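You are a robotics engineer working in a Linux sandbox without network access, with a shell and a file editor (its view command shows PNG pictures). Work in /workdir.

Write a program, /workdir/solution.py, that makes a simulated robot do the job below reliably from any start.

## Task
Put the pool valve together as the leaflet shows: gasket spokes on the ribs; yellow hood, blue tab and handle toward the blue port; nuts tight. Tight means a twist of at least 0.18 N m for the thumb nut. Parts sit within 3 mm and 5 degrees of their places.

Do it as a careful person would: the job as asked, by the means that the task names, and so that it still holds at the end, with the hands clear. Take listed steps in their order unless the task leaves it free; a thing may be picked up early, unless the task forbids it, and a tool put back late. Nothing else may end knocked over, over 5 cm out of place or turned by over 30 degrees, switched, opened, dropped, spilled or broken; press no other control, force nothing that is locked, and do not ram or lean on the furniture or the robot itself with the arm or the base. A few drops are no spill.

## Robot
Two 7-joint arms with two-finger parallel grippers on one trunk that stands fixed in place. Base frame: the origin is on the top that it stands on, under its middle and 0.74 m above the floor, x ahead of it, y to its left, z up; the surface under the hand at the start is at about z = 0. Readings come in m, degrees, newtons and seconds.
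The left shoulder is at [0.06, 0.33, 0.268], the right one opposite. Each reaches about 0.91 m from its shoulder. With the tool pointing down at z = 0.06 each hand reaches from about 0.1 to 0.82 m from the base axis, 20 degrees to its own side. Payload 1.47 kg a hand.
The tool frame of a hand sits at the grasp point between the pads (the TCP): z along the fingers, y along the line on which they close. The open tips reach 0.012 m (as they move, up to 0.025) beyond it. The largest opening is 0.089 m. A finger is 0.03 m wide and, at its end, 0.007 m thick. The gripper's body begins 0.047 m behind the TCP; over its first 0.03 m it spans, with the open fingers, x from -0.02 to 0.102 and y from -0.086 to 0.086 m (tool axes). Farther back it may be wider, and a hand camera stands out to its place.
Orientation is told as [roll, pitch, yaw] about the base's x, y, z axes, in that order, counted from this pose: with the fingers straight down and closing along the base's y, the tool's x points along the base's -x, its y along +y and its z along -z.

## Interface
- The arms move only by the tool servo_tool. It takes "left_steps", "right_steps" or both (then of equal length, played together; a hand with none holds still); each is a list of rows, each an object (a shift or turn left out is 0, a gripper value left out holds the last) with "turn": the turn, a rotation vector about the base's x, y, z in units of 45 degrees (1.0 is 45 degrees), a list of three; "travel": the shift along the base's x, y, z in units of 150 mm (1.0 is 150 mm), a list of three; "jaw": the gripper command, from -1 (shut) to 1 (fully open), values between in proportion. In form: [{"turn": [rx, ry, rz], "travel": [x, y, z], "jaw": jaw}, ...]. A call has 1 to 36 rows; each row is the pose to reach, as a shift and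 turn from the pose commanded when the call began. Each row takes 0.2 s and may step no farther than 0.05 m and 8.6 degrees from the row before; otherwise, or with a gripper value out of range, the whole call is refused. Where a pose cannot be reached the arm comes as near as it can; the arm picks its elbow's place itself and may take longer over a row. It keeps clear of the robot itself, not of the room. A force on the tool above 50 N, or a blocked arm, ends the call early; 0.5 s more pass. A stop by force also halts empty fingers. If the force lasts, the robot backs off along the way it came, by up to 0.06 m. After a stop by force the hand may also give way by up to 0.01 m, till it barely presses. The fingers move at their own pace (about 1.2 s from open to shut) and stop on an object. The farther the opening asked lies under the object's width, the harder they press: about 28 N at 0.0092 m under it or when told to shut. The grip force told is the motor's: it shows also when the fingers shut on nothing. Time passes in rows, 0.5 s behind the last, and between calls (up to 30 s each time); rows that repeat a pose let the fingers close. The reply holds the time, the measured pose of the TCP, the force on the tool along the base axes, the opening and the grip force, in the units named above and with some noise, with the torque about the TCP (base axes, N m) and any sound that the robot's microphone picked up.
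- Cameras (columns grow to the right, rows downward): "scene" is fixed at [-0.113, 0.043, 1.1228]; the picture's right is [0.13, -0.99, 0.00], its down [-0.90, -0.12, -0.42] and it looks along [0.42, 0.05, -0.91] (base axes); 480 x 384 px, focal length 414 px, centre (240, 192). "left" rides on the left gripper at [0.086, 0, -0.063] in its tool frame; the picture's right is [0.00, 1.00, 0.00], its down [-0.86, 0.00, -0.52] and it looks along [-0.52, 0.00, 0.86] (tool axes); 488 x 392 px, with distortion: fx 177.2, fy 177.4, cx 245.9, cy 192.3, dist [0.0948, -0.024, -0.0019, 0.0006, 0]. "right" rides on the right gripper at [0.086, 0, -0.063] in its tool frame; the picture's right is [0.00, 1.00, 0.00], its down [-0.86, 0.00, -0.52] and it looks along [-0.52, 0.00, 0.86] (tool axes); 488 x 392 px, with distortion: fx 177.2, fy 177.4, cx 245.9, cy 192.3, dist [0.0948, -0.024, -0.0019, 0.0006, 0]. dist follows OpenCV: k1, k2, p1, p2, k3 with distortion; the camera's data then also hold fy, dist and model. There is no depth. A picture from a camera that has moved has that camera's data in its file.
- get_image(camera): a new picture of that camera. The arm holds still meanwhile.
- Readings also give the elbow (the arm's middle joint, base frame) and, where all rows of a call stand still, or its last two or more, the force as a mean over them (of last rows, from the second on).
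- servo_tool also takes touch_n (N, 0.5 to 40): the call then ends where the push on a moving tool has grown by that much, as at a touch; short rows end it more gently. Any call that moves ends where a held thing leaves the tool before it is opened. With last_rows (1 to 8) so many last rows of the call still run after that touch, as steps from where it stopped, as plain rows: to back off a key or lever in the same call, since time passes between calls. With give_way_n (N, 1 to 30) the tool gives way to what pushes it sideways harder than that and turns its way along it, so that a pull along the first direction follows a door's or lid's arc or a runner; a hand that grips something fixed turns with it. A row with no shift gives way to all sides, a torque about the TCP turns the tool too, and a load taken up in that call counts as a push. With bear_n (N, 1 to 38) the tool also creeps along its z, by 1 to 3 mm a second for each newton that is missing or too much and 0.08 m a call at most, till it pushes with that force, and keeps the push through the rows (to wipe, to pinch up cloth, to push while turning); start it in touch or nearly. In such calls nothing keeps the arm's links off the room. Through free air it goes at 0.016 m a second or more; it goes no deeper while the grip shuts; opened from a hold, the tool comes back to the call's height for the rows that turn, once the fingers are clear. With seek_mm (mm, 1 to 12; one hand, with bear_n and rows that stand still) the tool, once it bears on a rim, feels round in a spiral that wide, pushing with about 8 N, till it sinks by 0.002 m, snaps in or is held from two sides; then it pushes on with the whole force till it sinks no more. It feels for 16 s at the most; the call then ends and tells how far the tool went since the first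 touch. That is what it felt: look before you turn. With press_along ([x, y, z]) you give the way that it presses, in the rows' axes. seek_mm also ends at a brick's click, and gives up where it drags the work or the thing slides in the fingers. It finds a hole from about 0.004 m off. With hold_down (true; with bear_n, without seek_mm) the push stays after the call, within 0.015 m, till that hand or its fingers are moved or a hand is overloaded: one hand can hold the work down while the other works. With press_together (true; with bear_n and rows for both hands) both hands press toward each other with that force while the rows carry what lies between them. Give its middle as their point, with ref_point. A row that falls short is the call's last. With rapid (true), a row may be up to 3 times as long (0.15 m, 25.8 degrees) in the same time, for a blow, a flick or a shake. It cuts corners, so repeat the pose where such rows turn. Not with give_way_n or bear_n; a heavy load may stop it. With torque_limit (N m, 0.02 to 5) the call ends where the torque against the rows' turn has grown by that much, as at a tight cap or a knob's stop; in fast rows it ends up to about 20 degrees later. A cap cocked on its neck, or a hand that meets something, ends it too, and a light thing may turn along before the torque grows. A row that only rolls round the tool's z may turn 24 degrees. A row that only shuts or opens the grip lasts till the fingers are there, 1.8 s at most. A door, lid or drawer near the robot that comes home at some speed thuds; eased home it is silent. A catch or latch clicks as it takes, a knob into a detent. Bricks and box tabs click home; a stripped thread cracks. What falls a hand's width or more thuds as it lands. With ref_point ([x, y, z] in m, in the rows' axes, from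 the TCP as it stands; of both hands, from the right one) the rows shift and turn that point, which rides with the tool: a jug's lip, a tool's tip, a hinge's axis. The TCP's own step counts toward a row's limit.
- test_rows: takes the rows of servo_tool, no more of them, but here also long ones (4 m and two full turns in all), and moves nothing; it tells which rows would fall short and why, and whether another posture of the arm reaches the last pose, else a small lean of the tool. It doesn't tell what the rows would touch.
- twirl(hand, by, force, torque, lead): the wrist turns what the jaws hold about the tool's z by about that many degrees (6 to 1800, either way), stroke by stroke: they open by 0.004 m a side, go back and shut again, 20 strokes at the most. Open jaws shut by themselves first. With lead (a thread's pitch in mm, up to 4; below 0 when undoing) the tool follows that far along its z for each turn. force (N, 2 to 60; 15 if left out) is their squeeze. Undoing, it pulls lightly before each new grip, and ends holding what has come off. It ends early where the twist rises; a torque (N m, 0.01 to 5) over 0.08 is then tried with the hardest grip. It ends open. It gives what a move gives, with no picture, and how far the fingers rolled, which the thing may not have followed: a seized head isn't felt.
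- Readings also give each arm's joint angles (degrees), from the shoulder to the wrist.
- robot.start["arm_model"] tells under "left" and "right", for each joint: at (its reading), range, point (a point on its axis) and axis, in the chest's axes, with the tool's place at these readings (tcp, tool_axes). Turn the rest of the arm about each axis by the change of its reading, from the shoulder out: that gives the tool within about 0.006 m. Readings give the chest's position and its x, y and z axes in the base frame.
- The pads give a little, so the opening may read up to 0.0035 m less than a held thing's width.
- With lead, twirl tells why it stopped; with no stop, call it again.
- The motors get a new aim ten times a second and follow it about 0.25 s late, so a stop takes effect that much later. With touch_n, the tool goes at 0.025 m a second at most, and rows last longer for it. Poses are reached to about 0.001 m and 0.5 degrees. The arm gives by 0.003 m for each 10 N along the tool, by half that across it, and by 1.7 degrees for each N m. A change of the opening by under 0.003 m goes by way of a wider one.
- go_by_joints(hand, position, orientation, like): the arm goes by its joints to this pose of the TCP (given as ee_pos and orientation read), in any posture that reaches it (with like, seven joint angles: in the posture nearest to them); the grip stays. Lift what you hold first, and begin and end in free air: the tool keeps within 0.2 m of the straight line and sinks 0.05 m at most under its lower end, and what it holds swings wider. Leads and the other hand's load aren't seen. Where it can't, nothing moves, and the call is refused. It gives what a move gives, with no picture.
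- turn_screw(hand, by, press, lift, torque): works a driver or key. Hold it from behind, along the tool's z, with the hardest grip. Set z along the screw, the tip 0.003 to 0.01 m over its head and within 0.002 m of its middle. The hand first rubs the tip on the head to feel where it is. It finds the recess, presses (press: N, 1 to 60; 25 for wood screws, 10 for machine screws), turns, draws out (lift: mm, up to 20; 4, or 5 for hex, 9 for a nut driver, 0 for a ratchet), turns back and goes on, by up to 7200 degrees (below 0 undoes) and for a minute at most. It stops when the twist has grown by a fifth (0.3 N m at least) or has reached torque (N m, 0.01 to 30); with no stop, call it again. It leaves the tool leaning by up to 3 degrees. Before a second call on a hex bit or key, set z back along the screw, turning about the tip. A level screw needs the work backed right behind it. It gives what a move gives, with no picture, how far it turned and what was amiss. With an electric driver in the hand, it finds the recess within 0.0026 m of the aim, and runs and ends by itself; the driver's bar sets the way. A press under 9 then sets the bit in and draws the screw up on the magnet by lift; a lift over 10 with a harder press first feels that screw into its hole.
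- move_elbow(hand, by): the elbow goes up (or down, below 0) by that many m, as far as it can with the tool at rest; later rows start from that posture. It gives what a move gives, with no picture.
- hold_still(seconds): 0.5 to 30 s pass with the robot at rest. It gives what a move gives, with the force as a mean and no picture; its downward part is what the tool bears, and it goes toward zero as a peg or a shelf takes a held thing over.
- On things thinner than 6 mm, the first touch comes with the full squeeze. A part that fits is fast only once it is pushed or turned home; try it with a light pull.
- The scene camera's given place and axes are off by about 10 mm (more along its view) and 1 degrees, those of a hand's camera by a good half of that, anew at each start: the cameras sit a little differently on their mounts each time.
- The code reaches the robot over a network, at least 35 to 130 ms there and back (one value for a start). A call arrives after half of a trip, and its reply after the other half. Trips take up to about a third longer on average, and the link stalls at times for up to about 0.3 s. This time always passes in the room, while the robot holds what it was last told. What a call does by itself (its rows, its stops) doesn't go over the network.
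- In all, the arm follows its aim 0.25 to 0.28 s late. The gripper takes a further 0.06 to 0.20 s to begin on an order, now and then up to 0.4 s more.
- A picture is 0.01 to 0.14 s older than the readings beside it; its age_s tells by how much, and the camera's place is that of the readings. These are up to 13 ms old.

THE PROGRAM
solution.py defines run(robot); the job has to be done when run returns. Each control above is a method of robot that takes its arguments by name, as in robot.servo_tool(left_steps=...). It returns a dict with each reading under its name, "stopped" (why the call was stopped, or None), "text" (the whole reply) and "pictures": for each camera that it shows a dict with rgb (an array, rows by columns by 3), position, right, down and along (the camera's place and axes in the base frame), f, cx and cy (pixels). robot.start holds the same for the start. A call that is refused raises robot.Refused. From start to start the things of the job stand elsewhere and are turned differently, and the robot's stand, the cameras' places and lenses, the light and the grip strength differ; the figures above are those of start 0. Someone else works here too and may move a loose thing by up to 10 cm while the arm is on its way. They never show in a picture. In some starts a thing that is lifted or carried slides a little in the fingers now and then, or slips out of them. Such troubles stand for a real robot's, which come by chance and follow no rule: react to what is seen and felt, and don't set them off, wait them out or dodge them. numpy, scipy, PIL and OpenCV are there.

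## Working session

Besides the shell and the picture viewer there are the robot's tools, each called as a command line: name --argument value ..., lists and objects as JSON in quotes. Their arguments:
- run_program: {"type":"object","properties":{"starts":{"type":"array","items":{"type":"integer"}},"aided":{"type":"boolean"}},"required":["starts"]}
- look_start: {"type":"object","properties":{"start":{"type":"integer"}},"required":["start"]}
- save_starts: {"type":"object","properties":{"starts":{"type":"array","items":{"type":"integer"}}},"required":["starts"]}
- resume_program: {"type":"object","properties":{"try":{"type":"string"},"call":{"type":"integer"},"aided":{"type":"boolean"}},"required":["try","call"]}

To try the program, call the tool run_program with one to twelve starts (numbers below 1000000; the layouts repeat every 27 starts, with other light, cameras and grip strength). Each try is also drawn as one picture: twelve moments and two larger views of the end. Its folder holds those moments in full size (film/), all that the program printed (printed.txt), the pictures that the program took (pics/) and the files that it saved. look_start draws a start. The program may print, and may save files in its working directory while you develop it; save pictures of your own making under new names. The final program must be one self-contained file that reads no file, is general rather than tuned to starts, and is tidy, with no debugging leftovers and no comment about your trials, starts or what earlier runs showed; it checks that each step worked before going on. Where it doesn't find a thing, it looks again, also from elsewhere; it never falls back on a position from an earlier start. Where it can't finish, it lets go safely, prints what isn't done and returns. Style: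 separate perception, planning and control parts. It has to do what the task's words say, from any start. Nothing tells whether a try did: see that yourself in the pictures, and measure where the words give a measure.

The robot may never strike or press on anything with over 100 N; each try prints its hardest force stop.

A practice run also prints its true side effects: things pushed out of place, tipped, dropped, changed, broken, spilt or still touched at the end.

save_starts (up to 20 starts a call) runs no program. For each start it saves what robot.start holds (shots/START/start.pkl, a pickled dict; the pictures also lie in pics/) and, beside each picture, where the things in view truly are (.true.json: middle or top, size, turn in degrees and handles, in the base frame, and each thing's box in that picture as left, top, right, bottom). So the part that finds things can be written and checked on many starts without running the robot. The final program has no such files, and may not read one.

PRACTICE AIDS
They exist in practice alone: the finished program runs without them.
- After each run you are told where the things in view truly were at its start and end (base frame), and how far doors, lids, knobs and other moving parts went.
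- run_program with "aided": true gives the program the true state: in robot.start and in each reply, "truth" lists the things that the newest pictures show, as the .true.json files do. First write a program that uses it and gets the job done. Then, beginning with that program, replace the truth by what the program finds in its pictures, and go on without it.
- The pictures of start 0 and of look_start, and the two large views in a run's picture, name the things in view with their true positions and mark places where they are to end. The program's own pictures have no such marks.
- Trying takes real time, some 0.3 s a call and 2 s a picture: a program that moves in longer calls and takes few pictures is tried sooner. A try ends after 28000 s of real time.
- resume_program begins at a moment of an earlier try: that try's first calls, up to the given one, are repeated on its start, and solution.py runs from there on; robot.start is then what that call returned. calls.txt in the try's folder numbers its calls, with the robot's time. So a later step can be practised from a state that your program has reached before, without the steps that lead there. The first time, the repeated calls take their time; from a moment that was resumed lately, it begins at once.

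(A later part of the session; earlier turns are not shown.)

```bash
cd /workdir && cat src/h_arm.py src/i_workplace.py src/j_job.py
```

```text
# ======================================================================================
# Control: one arm
# ======================================================================================


class Setback(Exception):
    """A step went wrong in a way that a fresh look and another try may mend."""


def spaced(start, waypoints, speed):
    """Poses for the rows of a move through waypoints, gentle at both ends; speed is in m/s."""
    poses = [start] + list(waypoints)
    costs = [max(np.linalg.norm(b.p - a.p) / (0.2 * speed), np.linalg.norm(turn_between(a.R, b.R)) / 8.2, 1e-6)
             for a, b in zip(poses, poses[1:])]
    marks = np.r_[0, np.cumsum(costs)]
    paces = np.ones(int(np.ceil(marks[-1])) + (marks[-1] > 2))
    paces[[0, -1]] = 0.5
    times = np.minimum(np.cumsum(paces) / paces.sum() * marks[-1], marks[-1])
    p, R = stack(poses)
    places = np.stack([np.interp(times, marks, axis) for axis in p.T], 1)
    return [Pose(*pose) for pose in zip(places, Slerp(marks, Rotation.from_matrix(R))(times).as_matrix())]


class Arm:
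    """One arm with its gripper and camera, its latest readings and what it holds."""

    def __init__(self, robot, side):
        self.robot, self.side, self.camera, self.jaw = robot, side, Camera(), 1.0
        chest = Pose(robot.start["chest position"], np.array(robot.start["chest axes"]).T)
        self.linkage = Linkage(robot.start["arm_model"][side], chest)
        self.outward = np.sign(self.linkage.shoulder[1])
        self.held = self.holds = self.grip = None
        self.read(robot.start)

    def read(self, reply):
        reading = {name[len(self.side) + 1:]: value for name, value in reply.items() if name.startswith(self.side + "_")}
        self.tool = Pose(reading["ee_pos"], Rotation.from_euler("xyz", reading["orientation"], True).as_matrix() @ DOWN)
        self.gap, self.joints = max(reading["finger_gap"], 0.0), np.array(reading["joint angles"])
        self.force = np.array(reading.get("mean force", reading["contact_force"]))
        self.torque, self.stopped, self.text = np.array(reading["torque"]), reply["stopped"], reply["text"]
        if self.held:
            self.held.pose = self.tool @ self.holds.inv
            if self.gap < 0.3 * self.grip.width:
                thing, self.held = self.held, None
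                thing.astray = True
                raise Setback(f"the {thing.kind.name} slipped out of the fingers")
        return not self.stopped

    def play(self, poses, **options):
        """Runs rows to these poses, counted from where the tool is; False if something stopped them."""
        origin = self.tool
        while poses:
            turns = np.array([turn_between(origin.R, pose.R) for pose in poses[:36]])
            count = int(np.cumprod(np.linalg.norm(turns, axis=1) < 170).sum())
            rows = [{"travel": ((pose.p - origin.p) / 0.15).tolist(), "turn": (turn / 45).tolist(), "jaw": self.jaw}
                    for pose, turn in zip(poses[:count], turns)]
            if not self.read(self.robot.servo_tool(**{self.side + "_steps": rows}, **options)):
                return False
            origin, poses = poses[count - 1], poses[count:]
        return True

    def move(self, *waypoints, speed=0.2, **options):
        return self.play(spaced(self.tool, waypoints, speed), **options)

    def off(self, pose):
        """How far the tool is from a pose, in m and degrees."""
        return np.linalg.norm(pose.p - self.tool.p), np.linalg.norm(turn_between(self.tool.R, pose.R))

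    def settle(self, pose, within=0.4 * MM):
        """Corrects what is left of the way to a pose."""
        for _ in range(3):
            shift, turn = self.off(pose)
            if shift > within or turn > 0.35:
                self.move(pose, speed=0.05)
        note("  settled", self.tool.p - pose.p, turn_between(pose.R, self.tool.R))

    def go_by_joints(self, pose, joints):
        angles = Rotation.from_matrix(pose.R @ DOWN).as_euler("xyz", True)
        try:
            return self.read(self.robot.go_by_joints(
                hand=self.side, position=pose.p.tolist(), orientation=angles.tolist(), like=joints.tolist()))
        except self.robot.Refused:
            return False

    def aim_fingers(self, gap):
        """Sets the opening that the fingers take during the next rows."""
        self.jaw = float(np.clip(2 * gap / FULL_GAP - 1, -1, 1))

    def set_fingers(self, gap):
        self.aim_fingers(gap)
        return self.play([self.tool])

    def clasp(self, thing, grip):
        """Shuts the fingers on a thing, which they centre between them; False if it is not there."""
        self.set_fingers(0.0)
        note("  clasp", thing.kind.name, self.gap, grip.width, self.force)
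        if not -4.5 * MM < self.gap - grip.width < 2.5 * MM:
            return False
        holds = thing.pose.inv @ self.tool
        self.held, self.grip, self.holds = thing, grip, holds @ Pose(Y * holds.inv(grip.point)[1])
        return True

    def let_go(self):
        self.held = None
        self.set_fingers(self.grip.opening)

    def rest(self, seconds=0.5):
        self.read(self.robot.hold_still(seconds=seconds))

    def look(self):
        self.rest()
        return View(self.robot.get_image(camera=self.side)["pictures"][self.side], self.camera, self.tool, self.gap)

# ======================================================================================
# Control: both arms, and looking about
# ======================================================================================


class Unfinished(Exception):
    """The job cannot go on."""


class Workplace:
    """Moves the arms among the things, and keeps the scene up to date."""

    def __init__(self, robot):
        self.robot = robot
        self.arms = [Arm(robot, side) for side in ("left", "right")]
        self.scene = Scene([arm.linkage.shoulder for arm in self.arms])

    def other(self, arm):
        return self.arms[arm is self.arms[0]]

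    def station(self, arm, heading, radius, height=0.3):
        """A pose on a circle round the arm's base, looking back toward it."""
        heading *= arm.outward
        return facing((*(arm.linkage.shoulder[:2] + polar(radius, heading)), height), heading + 180, 5)

    def parking(self, arm):
        poses = [self.station(arm, heading, 0.25) for heading in range(60, -31, -15)]
        return next((pose for pose in poses if self.scene.table.inside((pose @ CAMERA).p) > 0.1), poses[-1])

    def planner(self, arm, *without):
        """A planner for one arm, with the other one parked."""
        other = self.other(arm)
        parked = self.parking(other)
        cloud = arm_cloud(other.linkage, other.linkage.solve([parked])[0][0], parked, FULL_GAP)
        return Planner(arm.linkage, self.scene.solids(*without) + self.scene.walls() + [cloud], self.scene.table)

    def travel(self, arm, goal, alone=True):
        """Swings a hand to a pose in free air; if it is to work alone, the other arm parks first."""
        other = self.other(arm)
        if alone and other.off(self.parking(other))[0] > 0.03:
            self.travel(other, self.parking(other), alone=False)
        obstacles = self.scene.solids(arm.held) + self.scene.walls() + [
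            arm_cloud(other.linkage, other.joints, other.tool, other.gap)]
        load = arm.holds.inv(arm.held.kind.shape.corners[::3]) if arm.held else np.zeros((0, 3))
        way, joints = swing(arm.linkage, arm.tool, goal, arm.gap if arm.held else FULL_GAP, load, obstacles, RESTS_TOP)
        if arm.linkage.posture_gap(arm.joints, joints[0]) > 1 and not arm.held:
            arm.move(way[0])
            if arm.go_by_joints(way[-2].shifted(Z * max(0, 0.25 - way[-2].p[2])), joints[1]):
                way = way[-2:]
        arm.move(*way, speed=0.24)
        note("travel", arm.side, goal, np.round(arm.off(goal), 4), arm.joints.round(), joints[1].round(), arm.stopped)
        shift, turn = arm.off(goal)
        if shift > 0.008 or turn > 4:
            raise Setback(f"the {arm.side} arm did not get to its pose")

    def look_from(self, arm, poses, alone=True):
        """A list with the view from the easiest of some poses; empty if the arm gets to none."""
        pose = self.planner(arm).best_look(poses)
        if pose is None:
            return []
        arm.aim_fingers(FULL_GAP)
        try:
            self.travel(arm, pose, alone)
        except Setback:
            return []
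        return [arm.look()]

    def sweep(self):
        """Views of the whole table; each hand goes outward only as far as it has seen the table reach."""
        views = []
        for arm in sorted(self.arms, key=lambda arm: arm.outward * arm.tool.p[1]):
            own = [View(self.robot.start["pictures"][arm.side], arm.camera, arm.tool, arm.gap)]
            for heading in (-30, 5, 40):
                pose = self.station(arm, heading, 0.4)
                if heading < 0 or self.scene.table.inside((pose @ CAMERA).p) > 0.12:
                    self.travel(arm, pose, alone=False)
                    own.append(arm.look())
                    arm.camera.find_mount(own)
                    arm.camera.learn_tint(own)
                    self.scene.table = Table(views + own, self.scene.solids())
            views += own
            self.travel(arm, self.parking(arm), alone=False)
        return views

    def circle(self, arm, centre):
        """Near views of a place from four sides."""
        out = centre - arm.linkage.shoulder
        heading, views = np.degrees(np.arctan2(out[1], out[0])) + 180, []
        for turn, pitch in ((135, 0), (45, -15), (-45, 10), (-135, 25))[::int(arm.outward)]:
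            views += self.look_from(arm, [aimed_at(centre, 0.19, heading + turn * share, tip)
                                          for share in (1, 1.15) for tip in (pitch, 15, 30)])
        return views

    def survey(self):
        """Finds the valve body, sets the cameras right by it, and finds the parts."""
        scene, views = self.scene, self.sweep()
        scene.take_stock(views, ("leaflet", "body"))
        centre = scene.one("body").pose((0, 0, 0.07))
        close = [view for arm in self.arms[::-1] for view in self.circle(arm, centre)]
        note("calibrated", scene.calibrate(close), scene.one("body").pose)
        views += close
        for leaflet in scene.all("leaflet"):
            scene.refit(leaflet, views)
        scene.table = Table(views, scene.solids())
        scene.take_stock(views)

    def track(self, thing, views, doubtful):
        """Finds a thing anew in near views, also if it was moved; gives how far it is from where it was."""
        kind, before = thing.kind, thing.middle
        rating, pose = self.scene.finder(views, thing).follow(kind, thing.pose, doubtful)
        note("  track", kind.name, rating, pose)
        if rating < FAINT:
            thing.astray = True
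            raise Setback(f"the {kind.name} is not where it was seen")
        thing.pose = kind.canonical(pose)
        return np.linalg.norm(thing.middle - before)

    def close_in(self, arm, thing, grip):
        """Looks at a thing from two sides over its grip; False if it turns out to lie elsewhere."""
        over = drawn_back(thing.pose @ grip.tool, HOVER)
        j7 = arm.linkage.solve([over])[0][0, 6]
        views = self.look_from(arm, [over @ upright(0, 0, -0.01, -turn * np.sign(j7 + 1e-6)) for turn in (80, 55, -80, -55)
                                     if abs(abs(j7) - turn) < 165])
        if views and self.track(thing, views, True) > 0.015:
            return False
        arm.aim_fingers(FULL_GAP)
        self.travel(arm, drawn_back(thing.pose @ grip.tool, HOVER))
        views.append(arm.look())
        if self.track(thing, views[-1:], len(views) < 2) > 0.008:
            return False
        rating, pose = self.scene.finder(views, thing).sight(thing.kind, thing.pose, stiffness((8, 8, 8, 8, 8, 15)), THOROUGH)
        note("  close", thing.kind.name, rating, pose)
        thing.pose = thing.kind.canonical(pose)
        return rating > FAINT

    def regard(self, arm):
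        """Corrects by a look how the held thing sits in the fingers."""
        thing, view = arm.held, arm.look()
        rating, pose = self.scene.finder([view], thing).sight(
            thing.kind, thing.pose, stiffness((1.5, 0.3, 1.0, 0.7, 2, 0.7), arm.tool.R), THOROUGH)
        note("  regard", thing.kind.name, rating, pose, (pose.p - thing.pose.p) @ arm.tool.R * 1e3, turn_between(thing.pose.R, pose.R) @ arm.tool.R)
        thing.pose, arm.holds = pose, pose.inv @ arm.tool

# ======================================================================================
# Control: the job
# ======================================================================================

THREAD_PITCH = 1.0
NUT_TORQUE = 0.26
HEADROOM = 0.025


class Fitter:
    """Takes the parts one by one and fits them to the valve."""

    def __init__(self, robot):
        self.robot, self.place = robot, Workplace(robot)
        self.scene = self.place.scene

    def choose(self, thing, goals, back):
        """The cost, the arm and the grip by which a thing best gets to one of its goals."""
        options = []
        for arm in self.place.arms:
            grips = [grip for grip in grips_for(thing.kind.name) if (arm, grip) not in thing.bad_grips]
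            cost, grip = best_transfer(self.place.planner(arm, thing), thing.pose, grips, goals, back)
            options.append((cost + np.linalg.norm(thing.middle - arm.tool.p) / 2, arm, grip))
        note("choose", thing.kind.name, thing.pose, [(round(float(cost), 2), arm.side) for cost, arm, _ in options])
        return min(options, key=lambda option: option[0])

    def pick(self, arm, thing, grip):
        goal = thing.pose @ grip.tool
        arm.aim_fingers(grip.opening)
        arm.move(drawn_back(goal, HOVER - 0.01), speed=0.01)
        arrived = arm.move(drawn_back(goal, 0.012), touch_n=4)
        if arrived:
            arm.settle(drawn_back(goal, 0.012), 0.6 * MM)
            arm.move(goal, touch_n=4)
        note("  at grip", (arm.tool.p - goal.p) * 1e3, arm.stopped)
        if arm.off(goal)[0] > 2.5 * MM or not arm.clasp(thing, grip):
            thing.bad_grips.append((arm, grip))
            raise Setback(f"the fingers missed the {thing.kind.name}")
        lowest = thing.pose(thing.kind.shape.corners)[:, 2].min()
        arm.move(arm.tool.shifted(0.01 * Z), arm.tool.shifted(Z * max(0.03, RESTS_TOP + HEADROOM - lowest)), speed=0.08)

    def line_up(self, arm, seat):
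        """Brings the held part to the start of its way in; gives the pose that it is to reach."""
        before = -seat.way * seat.run
        cost, goal = self.place.planner(arm, arm.held).best_placing(
            arm.holds, arm.grip.opening, [pose.shifted(seat.drop * Z) for pose in seat.poses], before)
        self.place.travel(arm, goal.shifted(before + HEADROOM * Z) @ arm.holds)
        self.place.regard(arm)
        arm.move(goal.shifted(before) @ arm.holds, speed=0.05)
        arm.settle(goal.shifted(before) @ arm.holds)
        return goal

    def insert(self, arm, seat, goal):
        for _ in range(4):
            left = (goal.p - arm.held.pose.p) @ seat.way
            arm.move(goal.shifted(seat.way * 0.002 * (not seat.drop)) @ arm.holds, touch_n=5)
            left = (goal.p - arm.held.pose.p) @ seat.way
            note("  insert", left, (arm.held.pose.p - goal.p) * 1e3, arm.force, arm.stopped)
            if left < 0.005 or seat.kind.name == "nut":
                return
            arm.play([arm.tool], bear_n=8, seek_mm=3, press_along=seat.way.tolist())
            note("  seek", (arm.held.pose.p - goal.p) * 1e3, arm.text[-300:])
        raise Unfinished(f"the {seat.kind.name} does not go in")

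    def screw(self, arm):
        arm.held = None
        for _ in range(4):
            arm.read(self.robot.twirl(hand=arm.side, by=1800, force=15, torque=NUT_TORQUE, lead=THREAD_PITCH))
            note("  twirl", arm.tool, arm.gap, arm.stopped, arm.text[-300:])
            if arm.stopped:
                break

    def withdraw(self, arm):
        arm.move(arm.tool.shifted(Z * max(0.03, 0.195 - arm.tool.p[2])), speed=0.1)

    def inspect(self, arm, thing, seat):
        arm.set_fingers(FULL_GAP)
        rating, pose = self.scene.finder([arm.look()], thing).sight(thing.kind, thing.pose, stiffness((1.5, 1.5, 4, 2, 2, 5)))
        note("INSPECT", thing.kind.name, rating, pose, np.array(seat.miss(pose)))
        thing.pose, thing.placed = pose, True

    def fit_part(self, seat):
        thing = min((thing for thing in self.scene.all(seat.kind.name) if not thing.placed),
                    key=lambda thing: np.linalg.norm(thing.middle - seat.pose.p))
        goals = [pose.shifted(seat.drop * Z) for pose in seat.poses]
        while True:
            cost, arm, grip = self.choose(thing, goals, -seat.way * seat.run)
            if self.place.close_in(arm, thing, grip):
                break
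        self.pick(arm, thing, grip)
        self.insert(arm, seat, self.line_up(arm, seat))
        if seat.kind.name == "nut":
            self.screw(arm)
            thing.pose = seat.pose
        else:
            arm.let_go()
        self.withdraw(arm)
        self.inspect(arm, thing, seat)

    def assemble(self):
        self.place.survey()
        for seat in seats_on(self.scene.one("body").pose):
            self.fit_part(seat)


def run(robot):
    Fitter(robot).assemble()
```

```bash
cd /workdir && cat src/c_view.py src/d_search.py
```

```text
# ======================================================================================
# Perception: pictures, and fitting shapes to them
# ======================================================================================

WORK_AREA = np.array([(0.0, -0.84), (0.74, 0.84)])


def table_grid(box, step, height=0.0):
    xs, ys = (np.arange(low, high, step) for low, high in box.T)
    return np.stack(np.broadcast_arrays(xs[:, None], ys, height), -1)


def sample(image, pixels):
    """Bilinear samples of an image at an array of pixels."""
    flat, width = pixels.reshape(-1, 2), 1024
    padded = np.zeros(((len(flat) // width + 1) * width, 2), np.float32)
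    padded[:len(flat)] = flat
    values = cv2.remap(image, padded.reshape(-1, width, 2), None, cv2.INTER_LINEAR, borderMode=cv2.BORDER_REPLICATE)
    return values.reshape(-1, *image.shape[2:])[:len(flat)].reshape(*pixels.shape[:-1], *image.shape[2:])


def ramp(values, low, high):
    return np.clip((values - low) / (high - low), 0, 1)


class Camera:
    """A hand camera: its true place on the tool, and the tint in which it shows the table."""

    def __init__(self):
        self.mount, self.table_tint = CAMERA, None

    def learn_tint(self, views):
        tints = []
        for view in views:
            points = table_grid(WORK_AREA, 0.02).reshape(-1, 3)
            tints.append(sample(view.tints(), view.project(points[view.sees(points)])))
        tints = np.vstack(tints)
        warm = tints[:, 1] < np.percentile(tints[:, 1], 25) + 0.1
        self.table_tint = np.median(tints[warm], axis=0)

    def find_mount(self, views):
        """Places the camera to a few mm by the dark outline of the open fingers."""
        shape, eye = fingers(round(views[0].gap, 3)), CAMERA.p
        points, tangents = shape.outline(eye)
        out = unit(np.cross(tangents, points - eye))
        ahead, behind = (np.isfinite(shape.cast(eye, points + s * MM * out - eye)[0]) for s in (1, -1))
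        rim = (ahead != behind) & (points[:, 2] > -0.02)
        points, out = points[rim], np.where(ahead[rim, None], -out[rim], out[rim])
        light = np.log(np.max([view.image.mean(2) for view in views], axis=0) + 10)
        best = np.zeros(3)
        for spans, steps, width in (((16, 16, 42), (2, 2, 3), 2.0), ((3, 3, 5), (0.5, 0.5, 1), 0.8)):
            axes = [np.arange(-span, span + 0.01, step) * MM for span, step in zip(spans, steps)]
            shifts = best + np.stack(np.meshgrid(*axes), -1).reshape(-1, 3)
            smooth = cv2.GaussianBlur(light, (0, 0), width)
            outside, inside = (sample(smooth, views[0].project(
                CAMERA.inv(points + s * width * MM * out) - shifts[:, None], Pose())) for s in (1, -1))
            best = shifts[(np.clip(outside - inside, -0.5, 0.5).mean(1) - 0.3 * inside.std(1)).argmax()]
        self.mount = CAMERA @ Pose(best)


class View:
    """One picture of a hand camera, with the pose and opening of that hand."""

    def __init__(self, picture, camera, tool, gap):
        self.image = np.asarray(picture["rgb"], np.float32)
        self.focal = np.array([picture["f"], picture.get("fy", picture["f"])])
        self.centre = np.array([picture["cx"], picture["cy"]]) - 0.5
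        self.lens = picture.get("dist", [0.0] * 5)
        self.size = np.array(self.image.shape[1::-1])
        self.camera, self.tool, self.gap, self.masks = camera, tool, gap, {}

    @property
    def eye(self):
        return self.tool @ self.camera.mount

    def project(self, points, eye=None):
        """Pixels of base-frame points; those out of the lens's field land far outside."""
        eye = eye or self.eye
        local = (points - eye.p) @ eye.R
        depth = np.maximum(local[..., 2], 1e-4)
        x, y = local[..., 0] / depth, local[..., 1] / depth
        r2 = np.minimum(x * x + y * y, 3.5)
        k1, k2, p1, p2, k3 = self.lens
        radial = 1 + r2 * (k1 + r2 * (k2 + r2 * k3))
        bent = np.stack([x * radial + 2 * p1 * x * y + p2 * (r2 + 2 * x * x),
                         y * radial + 2 * p2 * x * y + p1 * (r2 + 2 * y * y)], -1)
        return np.where((r2 < 3.5)[..., None], bent * self.focal + self.centre, -1e3)

    def sees(self, points, screens=(), wary=False):
        """Which points lie in the picture and behind neither the own gripper nor a (shape, pose) screen.

        A wary look takes the screens to be a little larger than they are.
        """
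        pixels, eye = self.project(points), self.eye.p
        seen = ((pixels > 2) & (pixels < self.size - 3)).all(-1)
        rays = points - eye
        gripper = fingers(round(self.gap, 3)), self.tool, (1.7 if wary else 0.7) * MM
        grown = [(shape, pose, 2 * MM + 0.04 * shape.radius if wary else -0.2 * MM) for shape, pose in screens]
        for shape, pose, margin in [gripper] + grown:
            centre = pose(shape.middle) - eye
            along = np.clip(rays @ centre / (rays * rays).sum(1), 0, 1)
            near = seen & (np.linalg.norm(along[:, None] * rays - centre, axis=1) < shape.radius + margin)
            if near.any():
                seen[near] = shape.cast(pose.inv(eye), rays[near] @ pose.R, -margin)[0] > 0.995
        return seen

    def tints(self):
        """Per pixel the logarithms of red over green, of blue over red, and of green."""
        red, green, blue = cv2.split(np.log(cv2.GaussianBlur(self.image, (0, 0), 0.5) + 4))
        return cv2.merge([red - green, blue - red, green])

    def likeness(self, colour):
        """Per pixel, from 0 to 1, how much it looks like that colour next to the table's."""
        if colour not in self.masks:
            redness, coolness, light = cv2.split(self.tints() - self.camera.table_tint)
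            hue = cv2.GaussianBlur(redness + 0.2 * coolness, (0, 0), 1.0)
            red, blue = ramp(redness, 0.35, 0.55), ramp(coolness, 0.85, 1.15)
            neutral, gold = ramp(coolness, 0.22, 0.42) * (1 - blue), ramp(coolness, -0.12, -0.3) * (1 - red)
            self.masks[colour] = {
                "red": red, "blue": blue, "grey": neutral, "steel": neutral, "brass": gold, "yellow": gold,
                "white": neutral * ramp(light, -0.6, -0.15),
                "black": ramp(coolness, 0.12, 0.32) * (1 - blue) * ramp(light, -0.1, -0.5),
                "beige": ramp(coolness + 2 * hue, 0.1, 0.2) * ramp(coolness, 0.46, 0.36),
                "wood": ramp(hue, 0.015, 0.035) * ramp(coolness, 0.03, 0.08) * ramp(coolness, 0.36, 0.28),
                "table": ramp(np.abs(coolness), 0.24, 0.16) * ramp(hue, 0.08, 0.05)}[colour].astype(np.float32)
        return self.masks[colour]


class Trace:
    """The edges of a shape that one view should show, and the contrast found across them."""

    STEP = 0.5

    def __init__(self, shape, pose, view, screens, reach):
        self.view, eye = view, pose.inv(view.eye.p)
        points, tangents = shape.outline(eye)
        keep = np.flatnonzero(view.sees(pose(points), screens))
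        keep = keep[shape.cast(eye, points[keep] - eye, 0.15 * MM)[0] > 0.99]
        pixels = view.project(pose(points[keep]))
        along = view.project(pose(points[keep] + MM * tangents[keep])) - pixels
        distinct = np.linalg.norm(along, axis=1) > 0.1
        self.points, self.pixels, along = points[keep[distinct]], pixels[distinct], unit(along[distinct])
        self.normals = along @ [[0, 1], [-1, 0]]
        steps = np.arange(-reach - 1, reach + 1.01, self.STEP)
        across = self.pixels[:, None] + steps[:, None] * self.normals[:, None]
        profile = sum(sample(view.image, across + s * along[:, None]) for s in (-1, 0, 1)) / 3
        change = np.linalg.norm(profile[:, 2:] - profile[:, :-2], axis=2)
        self.contrast = change / np.sqrt(profile.sum((1, 2))[:, None] / (3 * len(steps)) + 30)
        self.offsets = steps[1:-1]

    def errors(self, pose, eye=None):
        """How far the shape's edges at this pose lie from where the trace was laid."""
        return ((self.view.project(pose(self.points), eye) - self.pixels) * self.normals).sum(1)

    def match(self, expected, spread):
        """Per point how far the strongest near edge lies from the expected place, and its weight."""
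        left, middle, right = self.contrast[:, :-2], self.contrast[:, 1:-1], self.contrast[:, 2:]
        apart = (self.offsets[1:-1] - expected[:, None]) / spread
        merit = np.where((middle >= left) & (middle > right), np.sqrt(middle) * np.exp(-0.5 * apart ** 2), 0)
        rows, best = np.arange(len(merit)), merit.argmax(1)
        a, b, c = left[rows, best], middle[rows, best], right[rows, best]
        found = self.offsets[1:-1][best] + self.STEP * np.clip(0.5 * (c - a) / (2 * b - a - c + 1e-9), -1, 1)
        miss = found - expected
        return miss, (merit[rows, best] > 0) * b ** 2 / (b ** 2 + 0.64) / (1 + (2 * miss / spread) ** 2)


def slopes(function, step=1e-5):
    """A function's value at six zeros, and its derivatives there."""
    value = function(np.zeros(6))
    return value, np.stack([(function(step * e) - value) / step for e in np.eye(6)], 1)


def stiffness(slack, axes=np.eye(3)):
    """How firmly a guess is held that may be off by `slack` (three mm, three degrees) in these axes."""
    turn = np.kron(np.eye(2), axes)
    return turn @ np.diag(1 / (np.multiply(slack, [MM] * 3 + [np.radians(1)] * 3)) ** 2) @ turn.T


def fit(shape, guess, views, firmness, screens=(), spreads=(2.5, 1.5, 0.8), cameras=()):
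    """The pose near `guess` at which the shape's edges match the views, and the share of edges found.

    The mounts of the given cameras are corrected along with it.
    """
    pose, mounts, support = guess, [camera.mount for camera in cameras], 0.0
    for spread in spreads:
        traces = [Trace(shape, pose, view, screens, np.ceil(2.5 * spread)) for view in views]
        for _ in range(2):
            normal = block_diag(firmness, *[stiffness((2, 2, 3, 1, 1, 1), CAMERA.R)] * len(cameras))
            pairs = [(pose, guess)] + [(camera.mount, mount) for camera, mount in zip(cameras, mounts)]
            pull = normal @ np.hstack([np.r_[b.p - a.p, np.radians(turn_between(a.R, b.R))] for a, b in pairs])
            weights = []
            for trace in traces:
                view = trace.view
                expected, by_pose = slopes(lambda s: trace.errors(pose.nudged(s)))
                jacobian = np.hstack([by_pose] + [
                    slopes(lambda s: trace.errors(pose, view.tool @ camera.mount.nudged(s)))[1]
                    if camera is view.camera else 0 * by_pose for camera in cameras])
                miss, weight = trace.match(expected, spread)
                weights.append(weight)
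                weighted = jacobian.T * weight / (0.3 * spread) ** 2 / np.sqrt(1 + len(miss) / 10)
                normal, pull = normal + weighted @ jacobian, pull + weighted @ miss
            step = np.linalg.solve(normal, pull).reshape(-1, 6)
            pose, support = pose.nudged(step[0]), np.hstack(weights).sum() / (len(np.hstack(weights)) + 10)
            for camera, correction in zip(cameras, step[1:]):
                camera.mount = camera.mount.nudged(correction)
    return pose, support

# ======================================================================================
# Perception: finding things by their colours
# ======================================================================================

PROBES = np.array([polar(np.sqrt((i + 0.5) / 500), 137.508 * i) for i in range(500)])
NO_SHIFT = np.zeros((1, 3))
ON_TABLE = stiffness((15, 15, 4, 5, 5, 25))
MAP_STEP = 0.004
THOROUGH = (5, 3.5, 2.5, 2, 1.5, 1, 0.8)
CONFUSED_WITH = {"steel": ("white", "grey", "black", "steel"), "white": ("white", "grey")}


def square(centre, half):
    return np.array([np.subtract(centre[:2], half), np.add(centre[:2], 1.001 * half)])


def table_map(views, colour, box, height, screens, wary=False):
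    """How much each place at this height shows the colour in the views, and the places."""
    grid = table_grid(box, MAP_STEP, height)
    coarse = grid[1::3, 1::3]
    points = coarse.reshape(-1, 3)
    total, weights = np.zeros(grid.shape[:2]), np.full(grid.shape[:2], 1e-3)
    for view in views:
        seen = view.sees(points, screens, wary) / np.linalg.norm(points - view.eye.p, axis=1) ** 3
        weight = cv2.erode(cv2.resize(seen.reshape(coarse.shape[:2]), grid.shape[1::-1],
                                      interpolation=cv2.INTER_NEAREST), np.ones((3, 3)))
        total, weights = total + weight * sample(view.likeness(colour), view.project(grid)), weights + weight
    return total / weights, grid


class Table:
    """The outline of the table top, and the wooden rests that stand on it."""

    def __init__(self, views, screens):
        shown, grid = table_map(views, "table", WORK_AREA, 0.0, screens)
        patches = cv2.connectedComponents(cv2.erode((shown > 0.6).astype(np.uint8), np.ones((3, 3))))[1]
        sizes = np.bincount(patches.ravel())
        top = grid[(patches > 0) & (sizes[patches] > 500)][:, :2]
        self.sides, self.span = ConvexHull(top).equations, (top[:, 1].min(), top[:, 1].max())
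        wood = cv2.morphologyEx((table_map(views, "wood", WORK_AREA, 0.012, screens)[0] > 0.45).astype(np.uint8),
                                cv2.MORPH_OPEN, np.ones((2, 2)))
        self.rest_distances = (cv2.distanceTransform(1 - wood, cv2.DIST_L2, 3) * MAP_STEP).astype(np.float32)

    def inside(self, points):
        """How far within the table's edge the points lie."""
        return -(points[..., :2] @ self.sides[:, :2].T + self.sides[:, 2]).max(-1)

    def from_rests(self, points):
        return sample(self.rest_distances, (points[..., 1::-1] - WORK_AREA[0, ::-1]) / MAP_STEP)


class Finder:
    """Looks for things in some views, among the (shape, pose) screens that are known already."""

    def __init__(self, views, screens, table):
        self.views, self.screens, self.table = views, screens, table

    def nearest(self, shape, place, count):
        """A finder with only the views that show most of a place, from nearest."""
        points = place + 0.7 * shape.radius * np.c_[PROBES[::25], np.zeros(20)] + (0, 0, 0.01)
        merits = [view.sees(points, self.screens).mean() ** 2 / np.linalg.norm(view.eye.p - place) for view in self.views]
        return Finder([self.views[i] for i in np.argsort(merits)[::-1][:count]], self.screens, self.table)

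    def blobs(self, kind, box, floor):
        """Places where the kind's colour stands out in a patch of about its size, plainest first."""
        size = min(kind.shape.radius, 0.12) / MAP_STEP
        height = floor + min(kind.resting_poses[0](kind.shape.middle)[2], 0.03 if kind.shape.radius > 0.03 else 0.01)
        screens = [(shape, at) for shape, at in self.screens if kind.colour != "white" or shape not in (GASKET, COVER)]
        shown, grid = table_map(self.views, kind.colour, box, height, screens, wary=not floor)
        shown *= self.table.inside(grid) > 0.03
        relief = cv2.GaussianBlur(shown, (0, 0), 0.4 * size) - 0.9 * cv2.GaussianBlur(shown, (0, 0), 1.0 * size)
        peaks = np.argwhere((relief == maximum_filter(relief, int(size) + 1)) & (relief > 0.03))
        return [grid[tuple(at)] * (1, 1, 0) for at in sorted(peaks, key=lambda at: -relief[tuple(at)])]

    def colour_match(self, kind, pose, view, shifts):
        """Per shift of a thing how well its area agrees with its colour's, and how much of it is in sight."""
        shape, eye, centre = kind.shape, view.eye.p, pose(kind.shape.middle)
        across = unit(np.cross(centre - eye, (0.31, 0.53, 0.19)))
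        probes = centre + 1.25 * shape.radius * PROBES @ [across, unit(np.cross(centre - eye, across))]
        rays = probes - eye
        reach, solid = shape.cast(pose.inv(eye), rays @ pose.R)
        points = eye + np.where(solid < 0, eye[2] / np.maximum(-rays[:, 2], 1e-3), reach)[:, None] * rays
        seen = view.sees(points, self.screens) & ((solid >= 0) | (self.table.inside(points) > 0))
        colours = np.array([s.colour for s in shape.solids] + ["none"])[solid]
        own = colours == kind.colour
        pixels, moves = view.project(probes), view.project(centre + shifts) - view.project(centre)

        def shown(colour, group):
            return sample(view.likeness(colour), pixels[seen & group] + moves[:, None]).sum(1), (seen & group).sum()

        (inside, area), (outside, around) = shown(kind.colour, own), shown(kind.colour, solid < 0)
        match = inside / (area + 0.5 * outside + 1) * (1 - outside / (around + 10))
        return match, area / max(own.sum(), 1)

    def mark_match(self, kind, pose, shifts=NO_SHIFT):
        """Per shift how much of a thing's mark shows its colour; a mark that no view shows counts a quarter."""
        corners = next(solid.corners for solid in kind.shape.solids if solid.colour == kind.mark)
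        found, count = 0.25, 1.0
        for view in self.views:
            eye = pose.inv(view.eye.p)
            rays = (2 * corners + corners.mean(0)) / 3 - eye
            reach, solid = kind.shape.cast(eye, rays)
            on_mark = np.array([s.colour == kind.mark for s in kind.shape.solids] + [False])[solid]
            points = pose(eye + reach[on_mark, None] * rays[on_mark])
            points = points[view.sees(points, self.screens)]
            found = found + 8 * sample(view.likeness(kind.mark), view.project(points + shifts[:, None])).sum(1) / len(rays)
            count += 8 * len(points) / len(rays)
        return found / count

    def agreement(self, kind, pose, shifts=NO_SHIFT):
        """The colour match over all views; what none of them shows well counts for little."""
        matches, shares = zip(*[self.colour_match(kind, pose, view, shifts) for view in self.views])
        match = np.square(shares) @ matches / max(np.square(shares).sum(), 0.25)
        return match * (0.5 + 0.5 * ramp(self.mark_match(kind, pose, shifts), 0, 0.7)) if kind.mark else match

    def best_shift(self, kind, pose, reach):
        shifts = table_grid(square((0, 0), reach), reach / 4).reshape(-1, 3)
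        match = self.agreement(kind, pose, shifts)
        return match.max(), pose.shifted(shifts[match.argmax()])

    def sight(self, kind, pose, firmness=ON_TABLE, spreads=(2.5, 1.5, 0.8)):
        """Fits a thing near a pose; gives a rating from 0 to 1 of whether it is truly there, and the pose."""
        pose, support = fit(kind.shape, pose, self.views, firmness, self.screens, spreads)
        return self.agreement(kind, pose)[0] * np.sqrt(min(1, 0.2 + 1.6 * support)), pose

    def plausibility(self, kind, pose, floor):
        """From 0 to 1: a thing has room, a small one rests on something, and no look-alike lies behind it."""
        inner = pose(kind.shape.inner)
        if any((shape.distance(at.inv(inner)) < -1.5 * MM).mean() > 0.08 for shape, at in self.screens):
            return 0.0
        factor = 1.0
        if kind.name in ("nut", "spring"):
            afloat = abs(pose(kind.shape.corners)[:, 2].min() - floor)
            factor = (1 - 0.3 * ramp(afloat, 2 * MM, 6 * MM)) * (1 if pose.tilt < 30 else 0.9)
        alike = [(shape, at) for shape, at in self.screens if shape.solids[0].colour in CONFUSED_WITH.get(kind.colour, ())]
        if alike:
            behind = [view.eye.p + (inner - view.eye.p) * view.eye.p[2] / (view.eye.p[2] - inner[:, 2:]) for view in self.views]
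            clear = max(view.sees(points, alike, wary=True).mean() for view, points in zip(self.views, behind))
            factor *= 0.45 + 0.55 * ramp(clear, 0.1, 0.6)
        return factor

    def floor_under(self, place, below):
        """The height of what a small thing at this place would rest on, if that is lower than `below`."""
        eye, rays = place * (1, 1, 0) + 3 * Z, np.c_[0.012 * PROBES[::20], np.full(25, -3.0)]
        tops = np.array([3 * (1 - shape.cast(at.inv(eye), rays @ at.R)[0]) for shape, at in self.screens])
        return np.max(tops, where=tops < below, initial=0.0)

    def examine(self, kind, place, floor=0.0):
        """The best sighting of a thing that rests about a place, at this height or on something low there."""
        reach, best = min(0.45 * kind.shape.radius, 0.1), (0.0, Pose(place))
        first, near = self.nearest(kind.shape, place, 1), self.nearest(kind.shape, place, 3)
        floors = {floor, self.floor_under(place, floor + RESTS_TOP)} if kind.shape.radius < 0.03 else {floor}
        guesses = [(*first.best_shift(kind, pose.shifted(place + floor * Z), reach), floor)
                   for floor in floors for pose in kind.resting_poses]
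        guesses.sort(key=lambda guess: -guess[0])
        tried = []
        for match, pose, floor in guesses:
            stance = np.r_[pose.R[:, 2], pose.p[2] / 0.03, pose.R[:, 0] * (kind.shape.radius > 0.1) / 2]
            if match < max(0.15, 0.7 * guesses[0][0]) or len(tried) > 8 or any(np.allclose(stance, s, atol=0.1) for s in tried):
                continue
            tried.append(stance)
            turns = (0,) if kind.shape.radius < 0.02 else np.array([0, -1, 1]) * kind.yaw_step / 3
            _, pose = max((near.best_shift(kind, pose.turned(rotation(Z, turn), pose(kind.shape.middle)), reach / 3)
                           for turn in turns), key=lambda guess: guess[0])
            if kind.mark:
                pose = max((pose @ upright(0, 0, 0, turn) for turn in range(0, 360, 10)),
                           key=lambda turned: self.mark_match(kind, turned).max())
            rating, pose = near.sight(kind, pose)
            best = max(best, (rating * near.plausibility(kind, pose, floor), pose), key=lambda sighting: sighting[0])
        return best

    def follow(self, kind, pose, doubtful):
        """The best sighting of a thing last seen at a pose; if that is doubtful, every way of resting is tried."""
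        place = pose(kind.shape.middle) * (1, 1, 0)
        floor = max(0.0, pose(kind.shape.corners)[:, 2].min() - 0.002)
        rating, pose = self.sight(kind, self.best_shift(kind, pose, 0.008)[1], spreads=THOROUGH)
        sightings = [(rating * self.plausibility(kind, pose, self.floor_under(place, floor + 0.008)), pose)]
        if doubtful or sightings[0][0] < kind.sure:
            sightings.append(self.examine(kind, place, floor * (floor > RESTS_TOP)))
        if max(rating for rating, _ in sightings) < kind.sure:
            sightings += self.search(kind, square(place, 0.13))
        return max(sightings, key=lambda sighting: sighting[0])

    def search(self, kind, box=WORK_AREA, count=1, floor=0.0):
        """(rating, pose) of the likeliest things of a kind that rest within a box, best first."""
        sightings = []
        for place in self.blobs(kind, box, floor)[:count + 5]:
            if sum(rating > kind.sure for rating, _ in sightings) < count:
                sightings.append(self.examine(kind, place, floor))
        distinct = []
        for rating, pose in sorted(sightings, key=lambda sighting: -sighting[0]):
            middle = pose(kind.shape.middle)
            if all(np.linalg.norm(middle - other(kind.shape.middle)) > kind.shape.radius for _, other in distinct):
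                distinct.append((rating, pose))
        return distinct
```

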